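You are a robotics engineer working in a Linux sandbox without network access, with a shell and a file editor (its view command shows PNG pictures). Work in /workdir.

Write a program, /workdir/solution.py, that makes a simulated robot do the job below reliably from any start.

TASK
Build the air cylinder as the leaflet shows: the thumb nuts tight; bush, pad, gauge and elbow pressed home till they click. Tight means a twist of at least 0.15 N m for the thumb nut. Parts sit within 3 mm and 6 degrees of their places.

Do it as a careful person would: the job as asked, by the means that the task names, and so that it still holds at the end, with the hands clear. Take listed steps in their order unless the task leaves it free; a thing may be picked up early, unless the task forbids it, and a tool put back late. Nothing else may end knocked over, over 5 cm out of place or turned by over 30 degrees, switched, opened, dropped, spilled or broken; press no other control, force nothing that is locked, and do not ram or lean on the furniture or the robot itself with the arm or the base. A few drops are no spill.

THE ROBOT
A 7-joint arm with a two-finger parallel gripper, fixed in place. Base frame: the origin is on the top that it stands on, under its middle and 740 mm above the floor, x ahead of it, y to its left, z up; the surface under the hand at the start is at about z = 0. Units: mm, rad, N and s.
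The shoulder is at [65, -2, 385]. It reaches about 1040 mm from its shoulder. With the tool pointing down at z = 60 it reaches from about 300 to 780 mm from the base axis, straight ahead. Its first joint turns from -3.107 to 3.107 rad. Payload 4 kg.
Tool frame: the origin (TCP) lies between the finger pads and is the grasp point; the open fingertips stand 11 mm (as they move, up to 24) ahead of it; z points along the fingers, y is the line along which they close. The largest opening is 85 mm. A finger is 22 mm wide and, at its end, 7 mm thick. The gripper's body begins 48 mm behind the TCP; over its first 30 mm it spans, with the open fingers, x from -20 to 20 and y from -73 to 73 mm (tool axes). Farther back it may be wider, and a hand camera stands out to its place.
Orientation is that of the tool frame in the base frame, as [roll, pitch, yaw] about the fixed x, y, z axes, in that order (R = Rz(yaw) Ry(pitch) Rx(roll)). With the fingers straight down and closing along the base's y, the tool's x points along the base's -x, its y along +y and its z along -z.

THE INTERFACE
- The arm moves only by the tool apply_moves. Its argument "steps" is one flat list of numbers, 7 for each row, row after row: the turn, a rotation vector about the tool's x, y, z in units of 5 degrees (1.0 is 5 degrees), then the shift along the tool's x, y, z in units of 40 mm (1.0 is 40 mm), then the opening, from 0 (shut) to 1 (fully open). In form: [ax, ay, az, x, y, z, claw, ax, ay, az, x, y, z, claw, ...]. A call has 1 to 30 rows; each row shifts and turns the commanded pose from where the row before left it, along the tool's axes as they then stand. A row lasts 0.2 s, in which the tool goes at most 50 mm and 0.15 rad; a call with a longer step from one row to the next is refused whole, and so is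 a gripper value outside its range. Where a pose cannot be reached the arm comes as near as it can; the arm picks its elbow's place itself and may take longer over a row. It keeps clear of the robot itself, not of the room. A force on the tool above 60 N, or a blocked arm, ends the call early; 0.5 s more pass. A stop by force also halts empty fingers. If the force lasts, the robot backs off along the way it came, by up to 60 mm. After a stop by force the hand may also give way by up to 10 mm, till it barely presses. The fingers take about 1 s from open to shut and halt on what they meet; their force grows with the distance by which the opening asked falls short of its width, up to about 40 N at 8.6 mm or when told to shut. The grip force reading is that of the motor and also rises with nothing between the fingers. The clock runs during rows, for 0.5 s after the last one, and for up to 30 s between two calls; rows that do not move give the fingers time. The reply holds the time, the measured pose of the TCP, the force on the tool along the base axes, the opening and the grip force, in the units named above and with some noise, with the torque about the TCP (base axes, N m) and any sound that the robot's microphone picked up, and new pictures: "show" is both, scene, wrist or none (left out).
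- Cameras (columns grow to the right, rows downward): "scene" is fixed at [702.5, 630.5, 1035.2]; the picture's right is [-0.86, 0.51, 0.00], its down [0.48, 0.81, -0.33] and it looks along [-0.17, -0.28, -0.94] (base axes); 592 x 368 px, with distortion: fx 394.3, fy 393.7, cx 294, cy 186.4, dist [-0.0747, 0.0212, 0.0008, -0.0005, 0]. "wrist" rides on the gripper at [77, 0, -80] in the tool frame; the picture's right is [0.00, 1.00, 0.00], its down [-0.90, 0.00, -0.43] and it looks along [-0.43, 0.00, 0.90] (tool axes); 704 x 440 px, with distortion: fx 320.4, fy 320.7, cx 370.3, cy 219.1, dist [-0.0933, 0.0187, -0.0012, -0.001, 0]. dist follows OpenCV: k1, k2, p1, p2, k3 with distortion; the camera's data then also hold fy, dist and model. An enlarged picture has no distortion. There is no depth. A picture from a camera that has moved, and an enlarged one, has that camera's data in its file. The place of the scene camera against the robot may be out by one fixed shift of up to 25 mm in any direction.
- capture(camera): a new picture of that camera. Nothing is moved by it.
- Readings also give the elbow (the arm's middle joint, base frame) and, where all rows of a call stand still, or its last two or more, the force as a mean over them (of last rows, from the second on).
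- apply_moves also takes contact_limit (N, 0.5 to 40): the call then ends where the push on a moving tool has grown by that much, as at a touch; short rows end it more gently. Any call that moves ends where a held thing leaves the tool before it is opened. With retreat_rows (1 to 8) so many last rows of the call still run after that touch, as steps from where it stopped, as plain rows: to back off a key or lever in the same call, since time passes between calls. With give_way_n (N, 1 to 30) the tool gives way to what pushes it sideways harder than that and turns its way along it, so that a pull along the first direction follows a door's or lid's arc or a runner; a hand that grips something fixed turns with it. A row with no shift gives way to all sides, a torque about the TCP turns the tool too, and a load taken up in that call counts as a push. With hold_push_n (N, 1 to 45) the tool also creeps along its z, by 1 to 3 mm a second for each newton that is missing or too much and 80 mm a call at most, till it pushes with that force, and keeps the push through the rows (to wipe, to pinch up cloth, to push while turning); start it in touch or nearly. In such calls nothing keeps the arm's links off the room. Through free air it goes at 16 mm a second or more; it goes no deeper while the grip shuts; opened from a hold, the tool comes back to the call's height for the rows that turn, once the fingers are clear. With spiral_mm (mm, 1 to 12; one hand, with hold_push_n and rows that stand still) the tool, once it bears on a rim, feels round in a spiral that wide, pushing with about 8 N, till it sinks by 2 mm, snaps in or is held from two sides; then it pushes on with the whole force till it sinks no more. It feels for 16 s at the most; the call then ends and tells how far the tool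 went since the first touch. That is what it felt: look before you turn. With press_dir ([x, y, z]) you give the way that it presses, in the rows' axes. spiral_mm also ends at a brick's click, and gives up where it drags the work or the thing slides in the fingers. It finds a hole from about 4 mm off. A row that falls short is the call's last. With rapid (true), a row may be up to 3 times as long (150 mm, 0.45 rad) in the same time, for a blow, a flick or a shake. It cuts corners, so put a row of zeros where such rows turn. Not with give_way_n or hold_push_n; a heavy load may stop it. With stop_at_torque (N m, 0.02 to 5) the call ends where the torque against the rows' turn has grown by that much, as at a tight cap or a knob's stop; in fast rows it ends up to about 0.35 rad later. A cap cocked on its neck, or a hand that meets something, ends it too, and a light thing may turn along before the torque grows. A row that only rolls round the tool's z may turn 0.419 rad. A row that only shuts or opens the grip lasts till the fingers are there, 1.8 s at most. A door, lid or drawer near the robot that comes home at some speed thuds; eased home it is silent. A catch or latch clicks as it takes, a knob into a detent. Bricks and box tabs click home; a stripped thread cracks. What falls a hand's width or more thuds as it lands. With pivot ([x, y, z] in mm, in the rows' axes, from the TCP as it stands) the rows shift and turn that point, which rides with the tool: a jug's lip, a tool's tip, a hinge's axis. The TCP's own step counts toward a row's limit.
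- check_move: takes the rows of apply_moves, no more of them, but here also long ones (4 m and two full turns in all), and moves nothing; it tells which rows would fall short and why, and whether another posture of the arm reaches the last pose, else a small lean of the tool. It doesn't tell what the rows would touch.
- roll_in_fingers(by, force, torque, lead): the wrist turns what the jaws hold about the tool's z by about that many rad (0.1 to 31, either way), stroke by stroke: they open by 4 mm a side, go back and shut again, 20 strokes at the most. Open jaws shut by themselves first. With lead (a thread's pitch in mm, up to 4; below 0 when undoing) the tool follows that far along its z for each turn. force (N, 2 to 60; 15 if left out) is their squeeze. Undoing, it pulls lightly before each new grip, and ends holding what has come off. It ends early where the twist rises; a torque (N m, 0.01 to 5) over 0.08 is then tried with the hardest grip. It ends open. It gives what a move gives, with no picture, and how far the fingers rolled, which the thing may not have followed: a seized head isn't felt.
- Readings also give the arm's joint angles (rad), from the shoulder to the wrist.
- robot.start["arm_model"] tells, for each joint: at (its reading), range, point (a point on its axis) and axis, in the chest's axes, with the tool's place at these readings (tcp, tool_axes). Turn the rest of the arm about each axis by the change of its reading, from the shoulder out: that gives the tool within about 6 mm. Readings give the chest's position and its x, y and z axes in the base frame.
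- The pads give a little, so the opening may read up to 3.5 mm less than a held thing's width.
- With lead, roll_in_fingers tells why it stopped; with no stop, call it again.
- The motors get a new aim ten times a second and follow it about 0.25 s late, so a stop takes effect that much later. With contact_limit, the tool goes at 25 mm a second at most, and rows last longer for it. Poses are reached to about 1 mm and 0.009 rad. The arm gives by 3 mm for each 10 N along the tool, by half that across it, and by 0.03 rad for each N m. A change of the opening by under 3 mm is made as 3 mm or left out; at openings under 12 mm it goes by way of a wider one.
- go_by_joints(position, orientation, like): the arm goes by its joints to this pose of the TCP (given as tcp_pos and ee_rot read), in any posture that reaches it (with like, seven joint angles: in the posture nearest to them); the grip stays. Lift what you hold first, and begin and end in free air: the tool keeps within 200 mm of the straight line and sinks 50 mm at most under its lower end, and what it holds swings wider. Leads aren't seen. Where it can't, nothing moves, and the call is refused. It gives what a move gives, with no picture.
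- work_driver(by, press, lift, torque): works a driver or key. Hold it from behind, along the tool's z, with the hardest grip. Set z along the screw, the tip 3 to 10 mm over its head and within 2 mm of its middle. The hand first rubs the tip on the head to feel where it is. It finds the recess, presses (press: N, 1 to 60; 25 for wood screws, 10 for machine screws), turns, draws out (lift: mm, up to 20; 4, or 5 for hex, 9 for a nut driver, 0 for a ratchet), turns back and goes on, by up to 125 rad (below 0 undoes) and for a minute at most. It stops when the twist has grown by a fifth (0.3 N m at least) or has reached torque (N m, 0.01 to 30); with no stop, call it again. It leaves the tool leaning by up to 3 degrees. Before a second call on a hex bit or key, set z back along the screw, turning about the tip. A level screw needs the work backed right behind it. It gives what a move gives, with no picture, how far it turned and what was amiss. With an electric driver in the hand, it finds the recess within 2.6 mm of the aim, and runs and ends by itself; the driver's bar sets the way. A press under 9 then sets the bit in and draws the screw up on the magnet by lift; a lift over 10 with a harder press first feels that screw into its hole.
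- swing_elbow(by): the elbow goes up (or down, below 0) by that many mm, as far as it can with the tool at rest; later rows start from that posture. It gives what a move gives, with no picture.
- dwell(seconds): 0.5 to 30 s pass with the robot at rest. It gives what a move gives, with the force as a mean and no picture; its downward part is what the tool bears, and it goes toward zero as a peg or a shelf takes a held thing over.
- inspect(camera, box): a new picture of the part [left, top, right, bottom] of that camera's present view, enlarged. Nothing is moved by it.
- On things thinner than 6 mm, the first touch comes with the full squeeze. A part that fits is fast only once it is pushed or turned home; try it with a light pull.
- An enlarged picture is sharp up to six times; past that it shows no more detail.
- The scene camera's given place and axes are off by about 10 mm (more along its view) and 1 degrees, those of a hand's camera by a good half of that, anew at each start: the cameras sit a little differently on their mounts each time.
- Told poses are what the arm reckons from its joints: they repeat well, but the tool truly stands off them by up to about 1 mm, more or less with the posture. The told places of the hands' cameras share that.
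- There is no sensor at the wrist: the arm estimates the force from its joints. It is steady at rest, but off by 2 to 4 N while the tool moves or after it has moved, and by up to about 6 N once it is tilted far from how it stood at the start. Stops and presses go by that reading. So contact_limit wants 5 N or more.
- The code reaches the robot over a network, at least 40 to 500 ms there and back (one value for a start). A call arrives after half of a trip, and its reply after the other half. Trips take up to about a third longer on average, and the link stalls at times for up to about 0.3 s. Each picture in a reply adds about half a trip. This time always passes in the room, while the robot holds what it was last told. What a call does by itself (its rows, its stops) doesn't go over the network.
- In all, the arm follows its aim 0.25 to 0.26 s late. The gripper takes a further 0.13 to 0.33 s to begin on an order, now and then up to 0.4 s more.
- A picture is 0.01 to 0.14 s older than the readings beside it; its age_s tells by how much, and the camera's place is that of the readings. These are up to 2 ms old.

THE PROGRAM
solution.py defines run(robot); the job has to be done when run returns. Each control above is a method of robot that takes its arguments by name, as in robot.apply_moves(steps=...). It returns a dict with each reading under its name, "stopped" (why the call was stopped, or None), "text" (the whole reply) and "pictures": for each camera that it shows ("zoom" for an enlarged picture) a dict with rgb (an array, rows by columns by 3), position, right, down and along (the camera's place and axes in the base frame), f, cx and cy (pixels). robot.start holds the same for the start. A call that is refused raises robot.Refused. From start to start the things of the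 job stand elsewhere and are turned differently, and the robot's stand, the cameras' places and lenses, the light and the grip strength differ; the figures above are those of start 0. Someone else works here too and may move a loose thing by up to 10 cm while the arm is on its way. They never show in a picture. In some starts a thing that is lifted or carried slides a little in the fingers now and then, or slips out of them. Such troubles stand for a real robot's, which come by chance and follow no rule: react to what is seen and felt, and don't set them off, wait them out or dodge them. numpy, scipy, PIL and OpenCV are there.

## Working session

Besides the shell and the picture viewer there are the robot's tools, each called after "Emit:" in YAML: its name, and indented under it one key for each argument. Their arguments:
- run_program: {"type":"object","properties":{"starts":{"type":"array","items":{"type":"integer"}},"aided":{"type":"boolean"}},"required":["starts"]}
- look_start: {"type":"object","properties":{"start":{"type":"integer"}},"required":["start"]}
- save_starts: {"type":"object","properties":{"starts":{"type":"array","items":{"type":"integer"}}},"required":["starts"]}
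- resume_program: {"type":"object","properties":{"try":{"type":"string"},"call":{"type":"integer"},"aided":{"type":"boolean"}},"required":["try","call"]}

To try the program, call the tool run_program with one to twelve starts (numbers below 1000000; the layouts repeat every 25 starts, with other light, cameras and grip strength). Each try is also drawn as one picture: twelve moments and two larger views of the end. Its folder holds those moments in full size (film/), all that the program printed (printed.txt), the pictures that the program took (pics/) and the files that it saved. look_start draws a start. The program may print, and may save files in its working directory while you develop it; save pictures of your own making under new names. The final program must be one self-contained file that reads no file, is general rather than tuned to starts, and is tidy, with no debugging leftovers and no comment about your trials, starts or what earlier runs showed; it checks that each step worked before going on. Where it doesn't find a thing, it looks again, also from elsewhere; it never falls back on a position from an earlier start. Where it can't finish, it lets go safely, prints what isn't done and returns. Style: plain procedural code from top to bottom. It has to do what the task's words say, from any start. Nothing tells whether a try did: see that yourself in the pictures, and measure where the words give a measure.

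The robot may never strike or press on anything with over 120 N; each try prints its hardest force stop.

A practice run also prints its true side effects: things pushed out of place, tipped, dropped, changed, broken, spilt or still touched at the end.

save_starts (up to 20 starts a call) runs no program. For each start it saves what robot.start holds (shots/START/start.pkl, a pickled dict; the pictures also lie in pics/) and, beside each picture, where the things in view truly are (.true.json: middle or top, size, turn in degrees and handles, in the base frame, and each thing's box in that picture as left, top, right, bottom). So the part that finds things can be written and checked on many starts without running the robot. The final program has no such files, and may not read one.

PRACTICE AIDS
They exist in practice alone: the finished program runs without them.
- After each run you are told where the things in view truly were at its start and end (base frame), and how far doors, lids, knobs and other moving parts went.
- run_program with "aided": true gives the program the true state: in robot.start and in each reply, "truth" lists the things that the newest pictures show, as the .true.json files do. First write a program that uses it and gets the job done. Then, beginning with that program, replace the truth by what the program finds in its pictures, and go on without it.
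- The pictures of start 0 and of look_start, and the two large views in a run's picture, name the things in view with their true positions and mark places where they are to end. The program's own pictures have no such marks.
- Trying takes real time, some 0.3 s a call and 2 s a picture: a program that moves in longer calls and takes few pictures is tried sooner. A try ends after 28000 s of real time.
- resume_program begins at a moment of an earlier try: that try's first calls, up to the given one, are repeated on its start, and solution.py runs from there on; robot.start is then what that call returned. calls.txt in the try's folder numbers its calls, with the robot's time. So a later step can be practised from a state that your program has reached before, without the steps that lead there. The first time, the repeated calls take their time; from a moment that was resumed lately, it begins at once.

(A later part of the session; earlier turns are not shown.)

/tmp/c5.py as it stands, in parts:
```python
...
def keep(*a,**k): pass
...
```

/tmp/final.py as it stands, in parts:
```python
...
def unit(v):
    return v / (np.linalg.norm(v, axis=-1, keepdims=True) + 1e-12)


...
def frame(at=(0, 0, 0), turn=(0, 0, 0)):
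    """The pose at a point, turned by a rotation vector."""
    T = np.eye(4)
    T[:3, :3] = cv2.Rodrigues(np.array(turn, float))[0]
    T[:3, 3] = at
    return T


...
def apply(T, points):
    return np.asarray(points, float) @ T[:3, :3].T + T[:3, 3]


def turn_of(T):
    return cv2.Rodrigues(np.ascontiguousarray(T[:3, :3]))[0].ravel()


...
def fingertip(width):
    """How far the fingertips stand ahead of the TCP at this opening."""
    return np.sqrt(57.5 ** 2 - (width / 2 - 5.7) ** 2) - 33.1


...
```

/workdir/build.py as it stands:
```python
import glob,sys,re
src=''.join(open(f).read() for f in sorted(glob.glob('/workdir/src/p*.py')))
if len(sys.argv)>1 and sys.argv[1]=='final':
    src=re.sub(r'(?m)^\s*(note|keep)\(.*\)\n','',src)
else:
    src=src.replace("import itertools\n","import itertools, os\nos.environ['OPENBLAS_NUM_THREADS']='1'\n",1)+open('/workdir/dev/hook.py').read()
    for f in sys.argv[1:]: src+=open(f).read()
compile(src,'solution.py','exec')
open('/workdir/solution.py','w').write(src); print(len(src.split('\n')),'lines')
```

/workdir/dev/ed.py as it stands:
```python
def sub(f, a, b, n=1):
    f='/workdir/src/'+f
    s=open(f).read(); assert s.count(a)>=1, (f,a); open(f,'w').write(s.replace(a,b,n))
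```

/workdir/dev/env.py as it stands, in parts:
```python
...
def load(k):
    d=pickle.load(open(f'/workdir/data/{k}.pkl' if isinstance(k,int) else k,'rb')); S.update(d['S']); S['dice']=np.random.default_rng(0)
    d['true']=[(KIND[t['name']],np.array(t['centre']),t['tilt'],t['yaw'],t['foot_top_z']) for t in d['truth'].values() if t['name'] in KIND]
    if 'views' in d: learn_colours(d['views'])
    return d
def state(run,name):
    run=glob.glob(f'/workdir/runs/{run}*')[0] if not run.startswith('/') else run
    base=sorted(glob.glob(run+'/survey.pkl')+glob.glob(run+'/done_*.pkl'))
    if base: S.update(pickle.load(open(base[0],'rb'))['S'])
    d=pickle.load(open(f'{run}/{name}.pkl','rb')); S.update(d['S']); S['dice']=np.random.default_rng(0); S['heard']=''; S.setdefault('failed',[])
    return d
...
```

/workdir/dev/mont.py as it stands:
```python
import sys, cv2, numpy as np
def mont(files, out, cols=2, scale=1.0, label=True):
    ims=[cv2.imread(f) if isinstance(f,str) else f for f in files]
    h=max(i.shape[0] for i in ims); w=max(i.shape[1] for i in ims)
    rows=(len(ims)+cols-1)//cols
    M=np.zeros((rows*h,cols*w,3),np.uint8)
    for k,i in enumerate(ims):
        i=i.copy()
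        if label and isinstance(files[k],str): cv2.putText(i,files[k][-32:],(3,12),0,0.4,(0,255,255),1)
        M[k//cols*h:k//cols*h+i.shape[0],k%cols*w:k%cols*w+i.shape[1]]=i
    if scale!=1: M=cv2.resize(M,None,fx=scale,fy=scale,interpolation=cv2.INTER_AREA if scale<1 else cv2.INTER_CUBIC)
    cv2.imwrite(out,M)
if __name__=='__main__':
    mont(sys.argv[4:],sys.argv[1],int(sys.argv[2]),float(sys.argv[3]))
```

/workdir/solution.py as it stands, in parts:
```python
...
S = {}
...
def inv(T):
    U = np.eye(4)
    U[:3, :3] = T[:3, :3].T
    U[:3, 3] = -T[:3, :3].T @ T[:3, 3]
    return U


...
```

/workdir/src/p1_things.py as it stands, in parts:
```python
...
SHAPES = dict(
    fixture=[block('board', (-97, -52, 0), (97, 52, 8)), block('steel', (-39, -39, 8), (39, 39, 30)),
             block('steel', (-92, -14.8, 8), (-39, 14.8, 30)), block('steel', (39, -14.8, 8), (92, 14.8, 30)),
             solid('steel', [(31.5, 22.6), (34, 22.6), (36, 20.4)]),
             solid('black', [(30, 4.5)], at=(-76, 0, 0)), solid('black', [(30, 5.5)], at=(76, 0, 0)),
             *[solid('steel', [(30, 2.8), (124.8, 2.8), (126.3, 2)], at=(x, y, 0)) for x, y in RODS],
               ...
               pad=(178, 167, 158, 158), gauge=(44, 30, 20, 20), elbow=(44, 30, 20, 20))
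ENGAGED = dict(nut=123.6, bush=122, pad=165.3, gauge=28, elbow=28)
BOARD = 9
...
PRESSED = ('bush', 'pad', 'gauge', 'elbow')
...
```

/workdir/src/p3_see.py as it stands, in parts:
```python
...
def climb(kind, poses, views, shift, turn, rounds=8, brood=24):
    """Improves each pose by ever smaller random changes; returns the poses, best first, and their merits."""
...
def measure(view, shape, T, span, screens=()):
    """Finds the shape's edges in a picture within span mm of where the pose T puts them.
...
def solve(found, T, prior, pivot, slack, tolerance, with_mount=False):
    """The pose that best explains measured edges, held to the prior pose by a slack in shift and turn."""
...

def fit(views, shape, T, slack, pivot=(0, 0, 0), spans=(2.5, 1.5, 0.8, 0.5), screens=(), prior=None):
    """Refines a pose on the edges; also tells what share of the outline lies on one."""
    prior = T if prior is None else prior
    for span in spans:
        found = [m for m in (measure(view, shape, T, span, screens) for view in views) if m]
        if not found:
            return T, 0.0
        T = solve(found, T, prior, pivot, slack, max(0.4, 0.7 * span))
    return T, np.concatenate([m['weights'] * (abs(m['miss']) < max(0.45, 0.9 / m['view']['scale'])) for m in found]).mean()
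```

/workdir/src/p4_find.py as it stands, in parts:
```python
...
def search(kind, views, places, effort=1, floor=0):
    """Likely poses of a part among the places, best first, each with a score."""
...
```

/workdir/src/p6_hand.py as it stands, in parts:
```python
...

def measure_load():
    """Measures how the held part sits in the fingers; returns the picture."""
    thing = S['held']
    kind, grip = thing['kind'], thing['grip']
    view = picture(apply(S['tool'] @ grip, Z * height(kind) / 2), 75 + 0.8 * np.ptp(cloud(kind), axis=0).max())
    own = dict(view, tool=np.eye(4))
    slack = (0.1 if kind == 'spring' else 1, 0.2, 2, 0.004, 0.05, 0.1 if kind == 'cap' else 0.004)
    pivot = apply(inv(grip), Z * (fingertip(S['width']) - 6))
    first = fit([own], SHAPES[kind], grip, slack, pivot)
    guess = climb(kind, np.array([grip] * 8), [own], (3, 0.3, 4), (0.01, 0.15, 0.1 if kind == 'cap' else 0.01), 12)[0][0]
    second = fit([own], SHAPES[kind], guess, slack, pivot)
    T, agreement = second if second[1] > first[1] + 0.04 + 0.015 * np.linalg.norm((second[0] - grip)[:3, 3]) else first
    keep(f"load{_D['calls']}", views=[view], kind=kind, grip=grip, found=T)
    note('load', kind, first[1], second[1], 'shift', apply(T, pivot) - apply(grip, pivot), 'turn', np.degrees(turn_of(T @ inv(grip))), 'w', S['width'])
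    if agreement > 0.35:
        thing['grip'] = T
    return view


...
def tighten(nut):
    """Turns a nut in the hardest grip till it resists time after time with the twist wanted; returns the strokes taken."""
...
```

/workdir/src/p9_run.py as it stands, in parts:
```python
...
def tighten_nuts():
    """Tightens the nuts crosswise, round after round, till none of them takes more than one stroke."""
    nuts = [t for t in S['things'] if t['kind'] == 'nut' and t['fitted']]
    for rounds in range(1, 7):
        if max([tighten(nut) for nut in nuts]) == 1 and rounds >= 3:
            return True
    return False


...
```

View /tmp/p.png

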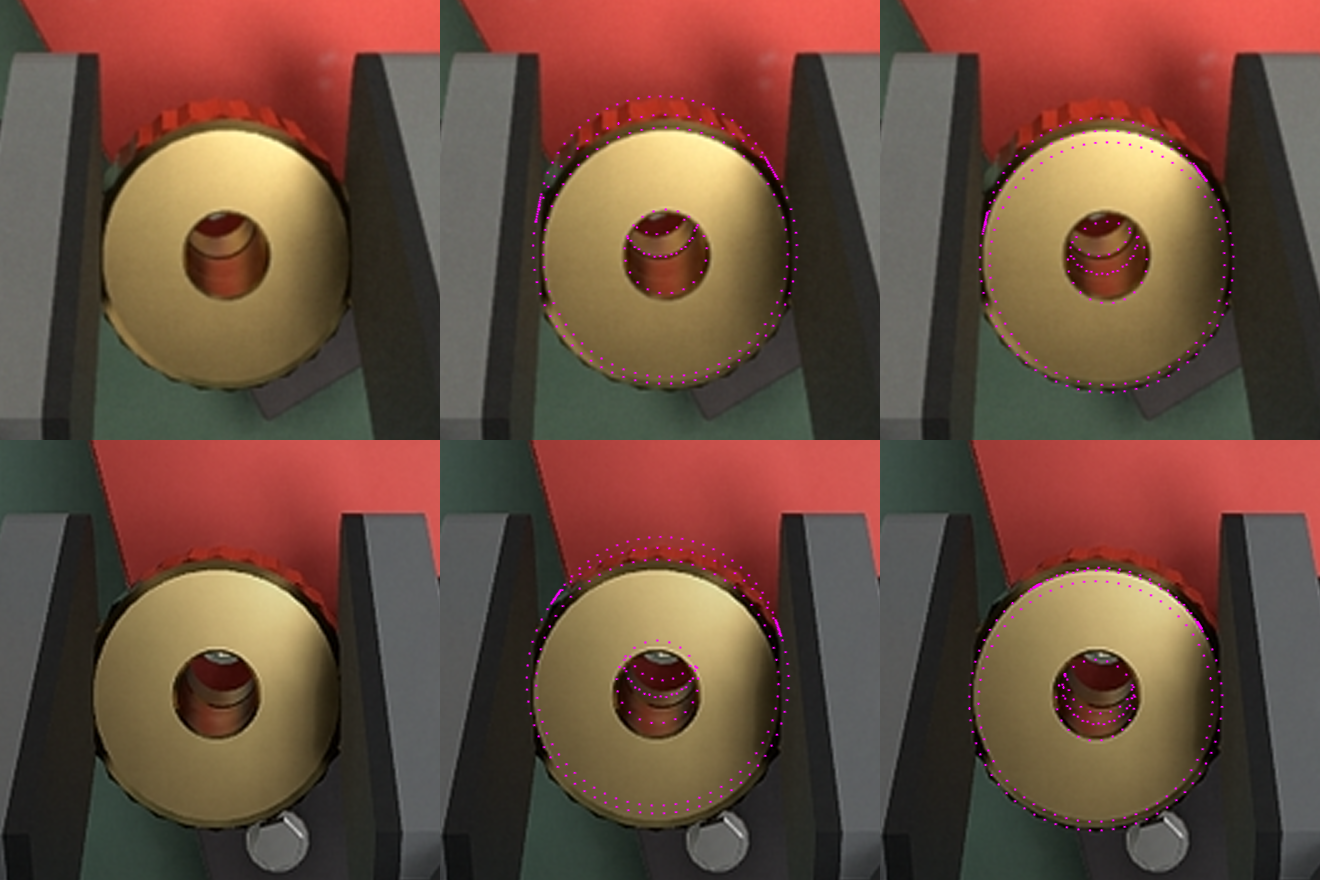

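```bash
cd /workdir && nproc && cat > dev/k2.py <<'EOF'
exec(open('/workdir/dev/env.py').read())
import re
from multiprocessing import Pool
cv2.setNumThreads(1)
def fit2(views, shape, T, slack, pivot, spans, prior, within):
    for span in spans:
        found = [m for m in (measure(view, shape, T, span) for view in views) if m]
        if not found: return T, 0.0
        T = solve(found, T, prior, pivot, slack, max(0.9*within, 0.7 * span))
    return T, np.concatenate([m['weights'] * (abs(m['miss']) < within) for m in found]).mean()
def job(f):
    run,name=os.path.dirname(f),os.path.basename(f)[:-4]
    d=pickle.load(open(f,'rb'))
    if d['kind']!=sys.argv[1]: return None
    d=state(run,name); v=d['views'][0]; kind=d['kind']; grip=d['grip']
    own=dict(v,tool=np.eye(4))
    slack = (0.1 if kind == 'spring' else 1, 0.2, 2, 0.004, 0.05, 0.1 if kind == 'cap' else 0.004)
    pivot = apply(inv(grip), Z * (fingertip(S['width']) - 6))
    t0=time.time()
    first = fit([own], SHAPES[kind], grip, slack, pivot)
    guess = climb(kind, np.array([grip] * 8), [own], (3, 0.3, 4), (0.01, 0.15, 0.1 if kind == 'cap' else 0.01), 12)[0][0]
    second = fit([own], SHAPES[kind], guess, slack, pivot)
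    c=apply(grip,pivot)
    seeds=[grip,first[0],second[0]]
    ray=unit(c-S['mount'][:3,3])
    seeds+=[frame(c+k*ray,a*Y)@frame(-c)@T for T in (first[0],second[0]) for k in (-5,0) for a in (-.1,0,.1) if k or a]
    res=[fit2([own],SHAPES[kind],s,slack,pivot,(0.7,0.45,0.3),s,0.2) for s in seeds]
    old=fit2([own],SHAPES[kind],d['found'],[1e-4]*6,pivot,(0.3,),d['found'],0.2)[1]
    sc=[a-0.015*np.linalg.norm(apply(T,pivot)-c) for T,a in res]
    k=int(np.argmax(sc)); T=res[k][0]
    lean=np.degrees(np.arctan2(grip[0,2],-grip[2,2]))
    log=open(run+'/log.txt').read(); n=name[4:]
    m=re.search(r'\['+n+r' \d+s\] load.*\n.*lined.*\n.*lowered to ([\d.]+)',log)
    ds=lambda T:f"{np.round(apply(T,pivot)-c,1)} {np.degrees(turn_of(T@inv(grip)))[1]:5.1f}"
    dz=(inv(d['found'])@T)[:3,3]
    return (f,T,f"{run[-12:]} {name:8s} lean {lean:4.0f} old {old:.2f} {ds(d['found'])} | new#{k} {res[k][1]:.2f} {ds(T)} | foot moves {np.round(dz,1)} lowered {m and m[1]} -> {m and round(float(m[1])+dz[2],1)}  {time.time()-t0:.1f}s",np.linalg.norm(dz))
fs=sorted(glob.glob('/workdir/runs/03[6-9]*/load*.pkl')+glob.glob('/workdir/runs/04*/load*.pkl'))
with Pool(os.cpu_count()) as p: out=[o for o in p.map(job,fs,4) if o]
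pickle.dump(out,open('/tmp/k2.pkl','wb'))
print(len(out),'median change',np.median([o[3] for o in out]))
for o in out:
    if o[3]>float(sys.argv[2]): print(o[2])
EOF
time python3 dev/k2.py nut 0.7
```

```text
2
210 median change 0.2285124131045996
036_start200 load245  lean    0 old 0.46 [-0.7  0.1  1.1]  -1.7 | new#2 0.52 [-1.6  0.2  2.1]  -2.8 | foot moves [-1.2  0.1 -1. ] lowered None -> None  0.3s
036_start201 load302  lean   60 old 0.70 [-0.3 -0.   0.3]  -0.8 | new#7 0.83 [ 0.3 -0.1 -0.2]   0.4 | foot moves [0.2 0.  0.8] lowered None -> None  0.2s
036_start205 load280  lean   60 old 0.56 [-0.9  0.3  1.9]  -6.4 | new#5 0.78 [0.2 0.5 0.1]   0.1 | foot moves [ 0.6 -0.2  1.9] lowered None -> None  0.2s
036_start205 load315  lean  -45 old 0.68 [-0.5  0.4  0.9]   0.2 | new#11 0.75 [-0.9  0.3  1.5]   0.2 | foot moves [-0.7 -0.1 -0.1] lowered None -> None  0.2s
036_start205 load358  lean   60 old 0.58 [-0.6  0.4  1.1]  -6.1 | new#10 0.82 [ 0.3  0.5 -0.4]   0.1 | foot moves [0.7 0.  1.7] lowered None -> None  0.2s
036_start205 load491  lean   30 old 0.60 [0.1 0.5 0.7] -12.4 | new#0 0.72 [ 0.6  0.4 -1. ]  -0.1 | foot moves [4.3 0.  0.6] lowered None -> None  0.2s
036_start208 load304  lean   60 old 0.71 [ 0.3 -0.4  0.1]   0.2 | new#1 0.72 [ 0.8 -0.4 -0.4]   0.6 | foot moves [-0.1  0.   0.7] lowered None -> None  0.2s
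036_start214 load356  lean   -0 old 0.77 [-0.5  0.5  0. ]  -0.6 | new#9 0.79 [ 0.   0.7 -0.7]  -0.5 | foot moves [ 0.6 -0.2  0.7] lowered None -> None  0.2s
036_start214 load492  lean   60 old 0.53 [-1.4  0.3  1.9]  -6.6 | new#0 0.78 [ 0.1  0.5 -0.2]   0.2 | foot moves [ 0.6 -0.2  2.4] lowered None -> None  0.2s
036_start221 load589  lean   60 old 0.49 [-1.8  0.4  3.4]  -6.1 | new#0 0.63 [-0.1  0.3 -0.4]   1.1 | foot moves [0.4 0.1 3.2] lowered None -> None  0.2s
037_start210 load518  lean   60 old 0.65 [-0.9 -0.3  2.4]  -6.7 | new#5 0.81 [-0.  -0.3  0.6]   0.3 | foot moves [0.8 0.  1.9] lowered None -> None  0.2s
037_start213 load451  lean   30 old 0.63 [0.5 0.  1.1]  -8.1 | new#7 0.68 [ 0.8  0.  -0.2]  -0.1 | foot moves [2.9 0.  0.5] lowered None -> None  0.2s
037_start217 load278  lean  -45 old 0.62 [-0.6  0.1  2.1]   2.5 | new#0 0.71 [0.4 0.2 0.1]  -0.4 | foot moves [ 0.9 -0.   0.6] lowered None -> None  0.2s
037_start219 load365  lean   30 old 0.53 [-0.7 -0.6  2.9] -12.3 | new#7 0.63 [ 0.5 -0.6  0.7]  -0.8 | foot moves [4.1 0.1 1.7] lowered None -> None  0.2s
037_start219 load413  lean   30 old 0.53 [-0.1 -0.6  2.3] -11.5 | new#7 0.63 [ 0.8 -0.7  0.2]  -0.2 | foot moves [4.  0.1 1.7] lowered None -> None  0.2s
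037_start220 load364  lean   30 old 0.37 [-5.7  0.4  3.3]   1.0 | new#4 0.65 [-1.8  0.5 -0.6]  -0.6 | foot moves [ 0.9 -0.2  5.4] lowered None -> None  0.2s
039_start251 load300  lean  -15 old 0.68 [0.7 0.1 0.9]  -0.3 | new#4 0.71 [1.1 0.1 0.2]  -0.3 | foot moves [ 0.6 -0.1  0.5] lowered None -> None  0.2s
039_start251 load343  lean   60 old 0.65 [0.5 0.1 1. ]   0.5 | new#9 0.74 [ 1.3  0.1 -0. ]   0.9 | foot moves [-0.3  0.1  1.2] lowered None -> None  0.2s
039_start251 load460  lean   -0 old 0.68 [ 1.5  0.  -0.2]  -0.4 | new#4 0.69 [ 1.9  0.1 -0.8]  -0.3 | foot moves [ 0.4 -0.1  0.6] lowered None -> None  0.2s
039_start255 load293  lean   45 old 0.75 [-0.8 -0.1  1.1]   4.1 | new#0 0.80 [-0.6  0.1  0.6]   1.6 | foot moves [-0.9 -0.2  0.4] lowered None -> None  0.2s
039_start255 load362  lean   60 old 0.49 [-1.3  0.1  1. ]  -4.3 | new#0 0.82 [-0.2  0.1 -0.6]   0.9 | foot moves [ 0.6 -0.   2. ] lowered None -> None  0.2s
039_start256 load472  lean   60 old 0.70 [ 0.   0.  -0.1]   0.3 | new#4 0.83 [ 0.9  0.  -1. ]   0.6 | foot moves [-0.3  0.   1.2] lowered None -> None  0.2s
039_start261 load385  lean    0 old 0.78 [0.2 0.4 0.9]  -0.5 | new#4 0.78 [0.6 0.5 0.2]  -0.4 | foot moves [ 0.4 -0.   0.6] lowered None -> None  0.2s
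039_start268 load410  lean   -0 old 0.76 [0.3 0.1 1.2]  -0.9 | new#4 0.77 [0.8 0.2 0.5]  -0.8 | foot moves [ 0.5 -0.1  0.7] lowered None -> None  0.2s
039_start269 load262  lean    0 old 0.76 [ 0.7 -0.1  0.6]  -0.4 | new#4 0.77 [ 1.1 -0.2  0. ]  -0.2 | foot moves [0.5 0.1 0.6] lowered None -> None  0.2s
039_start269 load352  lean   30 old 0.62 [ 0.5 -0.3  0.2] -10.2 | new#0 0.75 [ 0.6 -0.3 -0.7]  -0.4 | foot moves [ 3.4 -0.1  0.2] lowered None -> None  0.2s
039_start269 load402  lean   30 old 0.59 [ 0.4 -0.2  0.6]  -8.2 | new#7 0.70 [ 0.9 -0.2 -0.9]  -0.1 | foot moves [2.9 0.  0.8] lowered None -> None  0.2s
040_start279 load320  lean   -0 old 0.68 [ 1.2 -0.1  0.5]  -0.4 | new#4 0.69 [ 1.8 -0.2 -0.3]  -0.2 | foot moves [0.6 0.1 0.8] lowered 121.90 -> 122.7  0.2s
040_start285 load434  lean   60 old 0.71 [-1.  -0.7  1.3]   0.6 | new#4 0.79 [-0.1 -0.9  0.2]   0.9 | foot moves [-0.4  0.1  1.3] lowered None -> None  0.2s
040_start288 load412  lean   30 old 0.50 [-4.1  0.3  3.3]  -3.3 | new#5 0.69 [-0.1  0.  -0.3]   0.1 | foot moves [2.8 0.3 5. ] lowered 121.20 -> 126.2  0.2s
040_start288 load473  lean   60 old 0.69 [-0.3  0.1  0.8]  -0.4 | new#5 0.82 [ 0.4 -0.   0.2]   0.2 | foot moves [-0.   0.1  0.9] lowered None -> None  0.2s
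040_start289 load376  lean   -0 old 0.67 [ 0.1 -0.1  0.7]  -0.4 | new#4 0.68 [ 0.6 -0.1 -0.1]  -0.1 | foot moves [0.6 0.  0.8] lowered 121.48 -> 122.2  0.2s
040_start289 load440  lean   60 old 0.71 [-0.3 -0.2  1.3]   0.4 | new#0 0.73 [ 0.4 -0.2  0.5]   0.8 | foot moves [-0.2  0.   0.9] lowered None -> None  0.2s
040_start291 load412  lean   60 old 0.52 [-0.3 -0.1  2.2]  -5.7 | new#5 0.74 [ 0.8 -0.2  0. ]   0.6 | foot moves [0.4 0.1 2.2] lowered None -> None  0.2s
040_start295 load290  lean   -0 old 0.68 [-0.7 -0.  -0.1]  -0.8 | new#9 0.71 [-0.2  0.  -0.7]  -0.7 | foot moves [ 0.5 -0.3  0.6] lowered 122.85 -> 123.5  0.2s
040_start295 load386  lean   30 old 0.49 [-4.3 -0.3  3.1]  -4.7 | new#5 0.73 [ 0.  -0.1 -1.6]   0.3 | foot moves [ 2.9 -0.2  6.1] lowered 121.17 -> 127.2  0.2s
040_start295 load448  lean   60 old 0.59 [-0.7 -0.1  1.2]  -6.7 | new#12 0.75 [ 0.1 -0.1 -0.2]   0.4 | foot moves [ 0.9 -0.1  1.7] lowered None -> None  0.2s
040_start295 load488  lean   45 old 0.74 [0.4 0.  0.6]   4.4 | new#3 0.74 [ 1.   0.  -0.8]  -0.4 | foot moves [-1.7 -0.   1.1] lowered None -> None  0.2s
040_start296 load435  lean -120 old 0.49 [-4.4  0.   5.3]   1.3 | new#0 0.67 [-0.8  0.2  0.6]  -1.5 | foot moves [ 1.9 -0.2 -5.5] lowered None -> None  0.2s
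040_start296 load456  lean   60 old 0.55 [-1.   0.   2.1]  -6.3 | new#5 0.78 [ 0.7  0.2 -0.4]   1.0 | foot moves [ 0.5 -0.1  2.9] lowered None -> None  0.2s
040_start296 load634  lean  -45 old 0.62 [-1.3  0.1  3. ]   3.5 | new#6 0.73 [-0.5  0.2  1. ]   0.2 | foot moves [ 0.6 -0.1  0.7] lowered 121.98 -> 122.7  0.2s
real	0m25.640s
user	0m45.828s
sys	0m0.807s
```

```bash
cd /workdir && for k in barrel piston tube ring spring cap bush pad gauge elbow; do echo "== $k"; python3 dev/k2.py $k 1.0 | cut -c1-175 | head -14; done
```

```text
== barrel
94 median change 0.044230356799438444
036_start218 load72   lean  -15 old 0.31 [-0.8  0.   1.6]   0.4 | new#0 0.40 [ 0.  -0.1  0. ]   0.1 | foot moves [0.9 0.1 1.3] lowered None -> None  0.2s
037_start204 load72   lean  -15 old 0.32 [-0.7 -0.   1.9]   0.9 | new#0 0.54 [-0.2 -0.   0.2]   0.1 | foot moves [0.2 0.  1.5] lowered None -> None  0.2s
037_start223 load108  lean   -0 old 0.29 [0.4 0.1 1.2]   0.3 | new#0 0.29 [0.2 0.  0.1]  -0.2 | foot moves [-0.5  0.2  1.1] lowered None -> None  0.2s
== piston
116 median change 0.2238158783899126
036_start200 load91   lean   15 old 0.27 [-2.4  0.   2. ]  -0.2 | new#0 0.35 [-2.1  0.1  2.2]   0.4 | foot moves [ 1.1 -0.  -0.2] lowered None -> None  0.3s
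036_start221 load219  lean   -0 old 0.35 [-1.2  0.   1.1]   0.4 | new#0 0.35 [-0.2  0.1  0.1]  -0.1 | foot moves [ 0.3 -0.2  1. ] lowered None -> None  0.3s
037_start211 load118  lean    0 old 0.38 [-0.7  0.6 10.5]   0.3 | new#0 0.27 [ 0.4  0.1 -0.7]  -0.2 | foot moves [ 0.5 -0.4 11.3] lowered None -> None  0.3s
037_start222 load102  lean   15 old 0.17 [-0.8 -0.5  2.3]   1.4 | new#3 0.20 [ 2.2 -0.8 -1.8]  -4.2 | foot moves [-4.8  0.3  5.2] lowered None -> None  0.3s
037_start222 load123  lean   15 old 0.32 [-2.8 -0.4  1.2]   0.6 | new#0 0.29 [ 0.3  0.  -0.6]  -0.5 | foot moves [ 1.2 -0.5  2.6] lowered None -> None  0.4s
039_start250 load105  lean   15 old 0.54 [12.8  0.8 10.1] -16.7 | new#4 0.35 [-1.8 -0.9  0.4]   2.0 | foot moves [ 4.5 -0.1  3.9] lowered None -> None  0.3s
039_start256 load130  lean   90 old 0.49 [ 3.3 -1.1  7.4]  -9.9 | new#0 0.43 [ 0.2 -0.1 -0.6]  -0.7 | foot moves [-3.  -1.5 -3.6] lowered None -> None  0.4s
039_start257 load94   lean   90 old 0.48 [ 1.   0.4 -1. ]  -5.2 | new#7 0.54 [-1.   0.5  1.2]  -1.0 | foot moves [ 4.4 -0.2 -1.4] lowered None -> None  0.4s
040_start289 load118  lean   60 old 0.30 [ 0.7 -0.2  1.1]   0.5 | new#2 0.49 [ 0.  -0.2  1.8]   2.0 | foot moves [ 1.1  0.1 -0.9] lowered None -> None  0.4s
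040_start289 load98   lean   90 old 0.26 [-0.1 -0.3  1.1]  -1.0 | new#7 0.33 [-0.3 -0.4  0.9]   6.6 | foot moves [3.3 0.3 0.5] lowered None -> None  0.3s
040_start297 load93   lean   15 old 0.31 [-2.2 -0.3  1.2]   1.0 | new#4 0.42 [-1.1 -0.4 -0.6]   2.0 | foot moves [1.8 0.1 2. ] lowered None -> None  0.4s
== tube
50 median change 0.15752416959581017
037_start223 load313  lean  -60 old 0.48 [-1.1  0.   0. ]   3.8 | new#1 0.47 [ 0.4  0.4 -0.8]   3.4 | foot moves [ 1.3  0.  -1.1] lowered None -> None  0.2s
== ring
50 median change 0.17325183135465372
040_start290 load165  lean    0 old 0.70 [-0.5 -0.2  0.1]  -0.4 | new#5 0.70 [ 0.1 -0.  -0.7]   0.2 | foot moves [ 0.7 -0.1  0.9] lowered 99.06 -> 99.9  0.2s
== spring
46 median change 0.31538540331021847
036_start201 load225  lean  -30 old 0.40 [-0.1  0.1 -0.7]   0.5 | new#0 0.47 [-0.  -0.1  0.3]  -0.2 | foot moves [-1.  -0.1 -0.9] lowered None -> None  0.2s
036_start208 load170  lean  -15 old 0.42 [ 0.2 -0.2 -0.4]  -0.5 | new#2 0.46 [ 0.9 -0.4 -0.5]  -4.1 | foot moves [-2.1  0.3 -0.4] lowered None -> None  0.2s
036_start218 load198  lean   -0 old 0.39 [-0.1 -0.2  1.3]  -1.5 | new#10 0.45 [ 2.6 -0.3 -0.7]  -3.7 | foot moves [ 1.  -0.5  2. ] lowered None -> None  0.2s
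037_start213 load243  lean    0 old 0.44 [0.1 0.3 1.4]  -1.3 | new#0 0.44 [-0.   0.1  0.1]  -0.2 | foot moves [ 0.6 -0.1  1.4] lowered None -> None  0.2s
037_start219 load218  lean    0 old 0.34 [-0.   0.   1.5]  -0.5 | new#6 0.38 [-0.2 -0.1  1.5]  -5.9 | foot moves [-4.   0.1  0.1] lowered None -> None  0.2s
039_start251 load247  lean  -30 old 0.44 [ 0.2  0.1 -0.2]  -0.1 | new#2 0.51 [ 1.2  0.4 -1.5]  -0.7 | foot moves [ 1.1 -0.   0.6] lowered None -> None  0.2s
039_start258 load189  lean  -15 old 0.43 [ 0.2 -0.2 -0. ]  -1.4 | new#0 0.49 [-0.  -0.2 -0.5]   0.2 | foot moves [ 1.1 -0.1  0.8] lowered None -> None  0.2s
039_start261 load196  lean   -0 old 0.40 [-0.   0.5  1.4]  -1.6 | new#6 0.43 [-0.2  0.5  1.7]  -7.1 | foot moves [-4.   0.  -0.1] lowered None -> None  0.2s
039_start262 load177  lean   -0 old 0.39 [-0.2 -0.2  0.9]  -1.0 | new#8 0.42 [ 1.1 -0.4 -0.7]  -6.5 | foot moves [-2.7  0.4  1.9] lowered None -> None  0.2s
040_start279 load179  lean   -0 old 0.39 [ 0.  -0.1  1.1]  -0.0 | new#0 0.39 [-0.  -0.1  0.2]   0.7 | foot moves [ 0.4 -0.5  0.8] lowered 69.72 -> 70.5  0.2s
040_start289 load216  lean    0 old 0.43 [ 0.  -0.   1.6]  -0.9 | new#0 0.45 [-0.  -0.1  0.4]   0.1 | foot moves [ 0.6 -0.   1.2] lowered 67.28 -> 68.4  0.2s
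040_start291 load202  lean  -15 old 0.43 [-0.2  0.1  1.4]  -1.2 | new#0 0.46 [ 0.1 -0.1  0.1]  -0.5 | foot moves [ 1.1 -0.2  1.3] lowered 69.24 -> 70.5  0.2s
040_start295 load193  lean   -0 old 0.42 [0.1 0.1 1.4]  -1.2 | new#0 0.45 [ 0.   0.  -0.2]   0.1 | foot moves [ 0.8 -0.1  1.6] lowered 66.78 -> 68.4  0.2s
== cap
106 median change 0.0404645310081578
== bush
59 median change 0.23378964152484286
036_start203 load1000 lean   45 old 0.70 [-0.2  0.6  0.2]   5.7 | new#0 0.78 [ 0.2  0.6 -0.7]  -0.3 | foot moves [-2.5 -0.   0.9] lowered None -> None  0.3s
039_start262 load744  lean -120 old 0.54 [-2.2 -0.4  3. ]  -2.8 | new#4 0.65 [-1.8 -0.5  1.8]  -0.8 | foot moves [ 1.   0.1 -1. ] lowered None -> None  0.3s
== pad
45 median change 0.251444351015539
== gauge
45 median change 0.1840284150370658
036_start203 load1091 lean   30 old 0.87 [ 0.1  0.6 -0.2]   1.5 | new#6 0.87 [-0.2  0.6 -0.1]  -1.0 | foot moves [-1.4 -0.  -0.3] lowered None -> None  0.3s
039_start255 load919  lean  -60 old 0.43 [ 0.2  0.1 -1.2]  -4.1 | new#0 0.53 [-0.2  0.2 -0.3]   0.3 | foot moves [ 1.2 -0.  -0. ] lowered None -> None  0.3s
039_start261 load823  lean  -45 old 0.43 [ 2.2  0.4 -2.5]   2.3 | new#0 0.60 [-0.5  0.5  1.3]  -0.4 | foot moves [-5.7  0.  -0.7] lowered None -> None  0.3s
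039_start273 load757  lean  -30 old 0.42 [ 0.4 -0.4 -1.3]   1.3 | new#6 0.54 [ 0.2 -0.5 -0.7]  -0.4 | foot moves [-1.2 -0.  -0.4] lowered None -> None  0.3s
040_start279 load1065 lean   15 old 0.59 [ 0.2 -0.1  0.9]  -1.3 | new#2 0.69 [ 0.9 -0.2  0.3]   0.0 | foot moves [1.  0.2 0.8] lowered 20.85 -> 21.6  0.3s
040_start288 load884  lean  -30 old 0.35 [ 0.6  0.1 -1.3]   2.5 | new#1 0.56 [-0.1  0.1  0.1]  -0.3 | foot moves [-2.7  0.  -0.7] lowered 22.21 -> 21.5  0.3s
040_start289 load842  lean  -30 old 0.40 [ 0.6 -0.2 -0.3]   2.4 | new#11 0.51 [ 0.3 -0.2  0.5]   0.0 | foot moves [-1.8 -0.1 -0.5] lowered 22.54 -> 22.0  0.3s
== elbow
123 median change 0.34296369030159424
036_start200 load1037 lean   60 old 0.34 [ 4.4 -0.5 -3.5]   2.1 | new#0 0.37 [ 0.5 -0.1  0.2]  -1.3 | foot moves [ 0.7  0.3 -5.5] lowered None -> None  0.3s
036_start214 load952  lean  -30 old 0.57 [-1.1  0.2  1.2]   1.1 | new#2 0.64 [-2.6 -0.2  2.6]   3.2 | foot moves [-1.   0.1 -0.8] lowered None -> None  0.3s
037_start209 load796  lean -135 old 0.58 [ 1.5 -0.6  1. ]   0.3 | new#2 0.67 [ 0.6 -0.8  2.4]   1.0 | foot moves [-0.2  0.   1.6] lowered None -> None  0.3s
037_start213 load981  lean  -30 old 0.53 [-1.1 -0.1  1.3]   1.4 | new#9 0.53 [-0.  -0.1  0.1]   0.7 | foot moves [ 1.2 -0.   0.5] lowered None -> None  0.3s
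037_start240 load923  lean  -60 old 0.46 [-0.9  0.2  0.6]   2.8 | new#2 0.56 [-1.6  0.3  1.3]   0.2 | foot moves [-2.2 -0.3  0.5] lowered None -> None  0.3s
037_start240 load946  lean    0 old 0.48 [-1.6  0.2  1.5]   0.8 | new#4 0.47 [-0.8  0.3  0.5]   0.2 | foot moves [ 0.5 -0.   1. ] lowered None -> None  0.3s
039_start250 load1234 lean   -0 old 0.47 [-1.1 -0.8  2.2]   1.1 | new#0 0.55 [-0.1 -0.5  1. ]   0.1 | foot moves [ 0.6 -0.2  1.3] lowered None -> None  0.3s
039_start251 load867  lean  135 old 0.51 [0.2 0.1 0.6]   3.4 | new#6 0.56 [ 0.7  0.2 -0. ]   1.7 | foot moves [ 1.3  0.  -0.2] lowered None -> None  0.3s
039_start269 load814  lean -135 old 0.56 [-1.3  0.   3. ]   2.8 | new#8 0.74 [-0.7 -0.2  1.6]   0.6 | foot moves [ 0.  -0.  -1.2] lowered None -> None  0.3s
039_start269 load860  lean  -60 old 0.54 [-0.1  0.1  1. ]   1.8 | new#0 0.61 [-0.4  0.2  1.4]  -0.1 | foot moves [1.4 0.1 0.3] lowered None -> None  0.3s
039_start273 load791  lean  -75 old 0.56 [-1.  -0.4  1.5]  -0.6 | new#9 0.55 [-0.4 -0.4  0.6]   0.2 | foot moves [ 1.1  0.1 -0.4] lowered None -> None  0.3s
040_start277 load964  lean  136 old 0.49 [ 1.4 -0.6  0.6]  -5.3 | new#12 0.58 [ 1.9 -0.3 -0.4]   0.2 | foot moves [-1.6 -0.9 -0.3] lowered None -> None  0.3s
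040_start279 load1159 lean   17 old 0.51 [ 1.5 -0.4  1.5] -11.4 | new#3 0.58 [ 3.  -0.6 -0.4]  -8.5 | foot moves [ 2.3 -1.  -0.1] lowered None -> None  0.3s
```

```bash
cd /workdir && grep "turned\|resisted" runs/040_start279/log.txt | cut -c1-80 | paste - - | awk '{print $2,$4,$5,$6,$7,$8,"->",$NF}' | column -c 200; for r in runs/039_* runs/040_*; do echo -n "$(basename $r): "; grep "resisted" $r/log.txt | awk '{printf "%s", $NF}'; echo; done
```

```text
039_start250: 444443443443
039_start251: 443434444444
039_start253: 433214444243334
039_start255: 04314334444344
039_start256: 344444444434
039_start257: 
039_start258: 433344434332244344
039_start261: 4234332223433443
039_start262: 344434343434
039_start268: 4433443243334
039_start269: 334434343334
039_start273: 334333443343
040_start277: 433444434343
040_start279: 4433344324443441334423444244
040_start284: 3443343243434
040_start285: 24443442444344
040_start288: 444434434443
040_start289: 444433344344
040_start290: 444444444443
040_start291: 444344444344
040_start292: 4433334234333
040_start295: 4443344442433343234434
040_start296: 4441324443342423344234333
040_start297: 44444144324343334244444bash: column: command not found
```

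```bash
cd /workdir && cat > /tmp/e.py <<'EOF'
exec(open('/workdir/dev/ed.py').read())
sub('p3_see.py', '''def fit(views, shape, T, slack, pivot=(0, 0, 0), spans=(2.5, 1.5, 0.8, 0.5), screens=(), prior=None):
    """Refines a pose on the edges; also tells what share of the outline lies on one."""''',
'''def fit(views, shape, T, slack, pivot=(0, 0, 0), spans=(2.5, 1.5, 0.8, 0.5), screens=(), prior=None, within=0.45):
    """Refines a pose on the edges; also tells what share of the outline lies within so many mm of one."""''')
sub('p3_see.py', '''max(0.4, 0.7 * span))
    return T, np.concatenate([m['weights'] * (abs(m['miss']) < max(0.45, 0.9 / m['view']['scale'])) for m in found]).mean()''',
'''max(0.9 * within, 0.7 * span))
    return T, np.concatenate([m['weights'] * (abs(m['miss']) < max(within, 0.9 / m['view']['scale'])) for m in found]).mean()''')
sub('p6_hand.py', '''def measure_load():
''', '''def closest_fit(view, kind, grip, poses, slack, pivot):
    """Tells apart rims that lie close together in a picture of the held part: fits poses round the given ones narrowly."""
    centre = apply(grip, pivot)
    ray = unit(centre - S['mount'][:3, 3])
    seeds = [frame(centre - nearer * ray, tilt * Y) @ frame(-centre) @ T
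             for T, nearer, tilt in itertools.product(poses, (0, 5), (0, -0.1, 0.1))]
    fits = [fit([view], SHAPES[kind], T, slack, pivot, (0.7, 0.45, 0.3), within=0.2) for T in [grip] + seeds]
    return max(fits, key=lambda f: f[1] - 0.015 * np.linalg.norm(apply(f[0], pivot) - centre))[0]


def measure_load():
''')
sub('p6_hand.py', '''    keep(f"load{_D''', '''    if kind == 'nut' or kind in PRESSED:
        T = closest_fit(own, kind, grip, (first[0], second[0]), slack, pivot)
    keep(f"load{_D''')
sub('p9_run.py', '''    """Tightens the nuts crosswise, round after round, till none of them takes more than one stroke."""''',
'''    """Tightens the nuts crosswise, for three rounds and then till each resists at its first or second stroke."""''')
sub('p9_run.py', '''        if max([tighten(nut) for nut in nuts]) == 1 and rounds >= 3:''',
'''        if max([tighten(nut) for nut in nuts]) <= min(2, rounds - 2):''')
EOF
python3 /tmp/e.py && cat > /tmp/t.py <<'EOF'
import pickle,re,glob,numpy as np,os
import subprocess
for k in ('nut','bush','pad','gauge','elbow'):
    subprocess.run(['python3','dev/k2.py',k,'99'],capture_output=True)
    out=pickle.load(open('/tmp/k2.pkl','rb'))
    L=[re.search(r'lowered ([\d.]+) -> ([\d.]+)',o[2]) for o in out]
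    L=np.array([(float(m[1]),float(m[2])) for m in L if m])
    print(k,'old',np.round(np.sort(L[:,0]),1)); print(k,'new',np.sort(L[:,1]))
EOF
python3 /tmp/t.py
```

```text
nut old [120.6 120.8 120.9 121.1 121.1 121.2 121.2 121.2 121.3 121.3 121.4 121.5
 121.5 121.5 121.5 121.7 121.7 121.7 121.7 121.7 121.7 121.7 121.8 121.8
 121.9 122.  122.  122.  122.  122.1 122.2 122.2 122.2 122.2 122.3 122.3
 122.5 122.5 122.6 122.7 122.8 122.8 123.1 123.1 123.7 124.  124.7 125.
 125.2 125.9 127.1]
nut new [120.8 121.  121.2 121.2 121.5 121.6 121.6 121.6 121.6 121.6 121.7 121.7
 121.8 121.8 121.8 121.8 121.8 121.9 121.9 121.9 121.9 122.1 122.1 122.1
 122.2 122.2 122.3 122.4 122.4 122.5 122.5 122.5 122.6 122.7 122.7 122.7
 122.8 123.  123.1 123.3 123.4 123.5 123.7 124.2 124.8 125.1 125.4 126.
 126.2 127.2 127.3]
bush old [111.9 112.6 112.7 112.8 112.8 113.  113.3 113.4 113.4 113.4 125.6 125.9
 126.1 126.2 126.3 126.4 126.4]
bush new [111.9 112.6 112.8 112.9 113.  113.1 113.2 113.4 113.5 113.6 126.  126.
 126.3 126.3 126.4 126.4 126.4]
pad old [158.  158.3 158.4 158.5 158.8 159.2 159.7 163.9 164.3 164.5 165.  165.2]
pad new [158.  158.5 158.6 158.7 159.1 159.4 159.8 164.1 164.4 164.7 165.1 165.5]
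gauge old [20.8 21.6 22.  22.1 22.2 22.4 22.5 27.4 29.2 29.4 29.5 30.6]
gauge new [21.5 21.6 21.7 22.  22.1 22.3 22.5 27.5 29.3 29.4 29.7 30.8]
elbow old [19.6 19.9 20.2 20.6 20.7 20.7 20.8 20.9 21.  21.  21.1 21.7 21.7 21.7
 21.8 22.8 26.3 27.1 27.8 27.9 28.2 28.5 28.8 29.  29.2]
elbow new [19.6 20.2 20.4 20.5 20.5 20.6 20.7 20.8 20.9 21.  21.2 21.3 21.7 21.8
 21.8 21.9 26.  26.8 27.7 28.5 28.6 28.8 29.2 29.3 29.3]
```

```bash
cd /workdir && sed -i 's/ENGAGED = dict(nut=123.6, bush=122, pad=165.3/ENGAGED = dict(nut=123.8, bush=122, pad=165.5/' src/p1_things.py && python3 build.py && python3 -c "
import ast;ast.parse(open('solution.py').read())"
awk 'length>127' src/*.py | grep -v "note(\|keep(" | head; df -h /workdir | tail -1
```

```text
2129 lines
/dev/vda        252G   25G   57G  31% /
```

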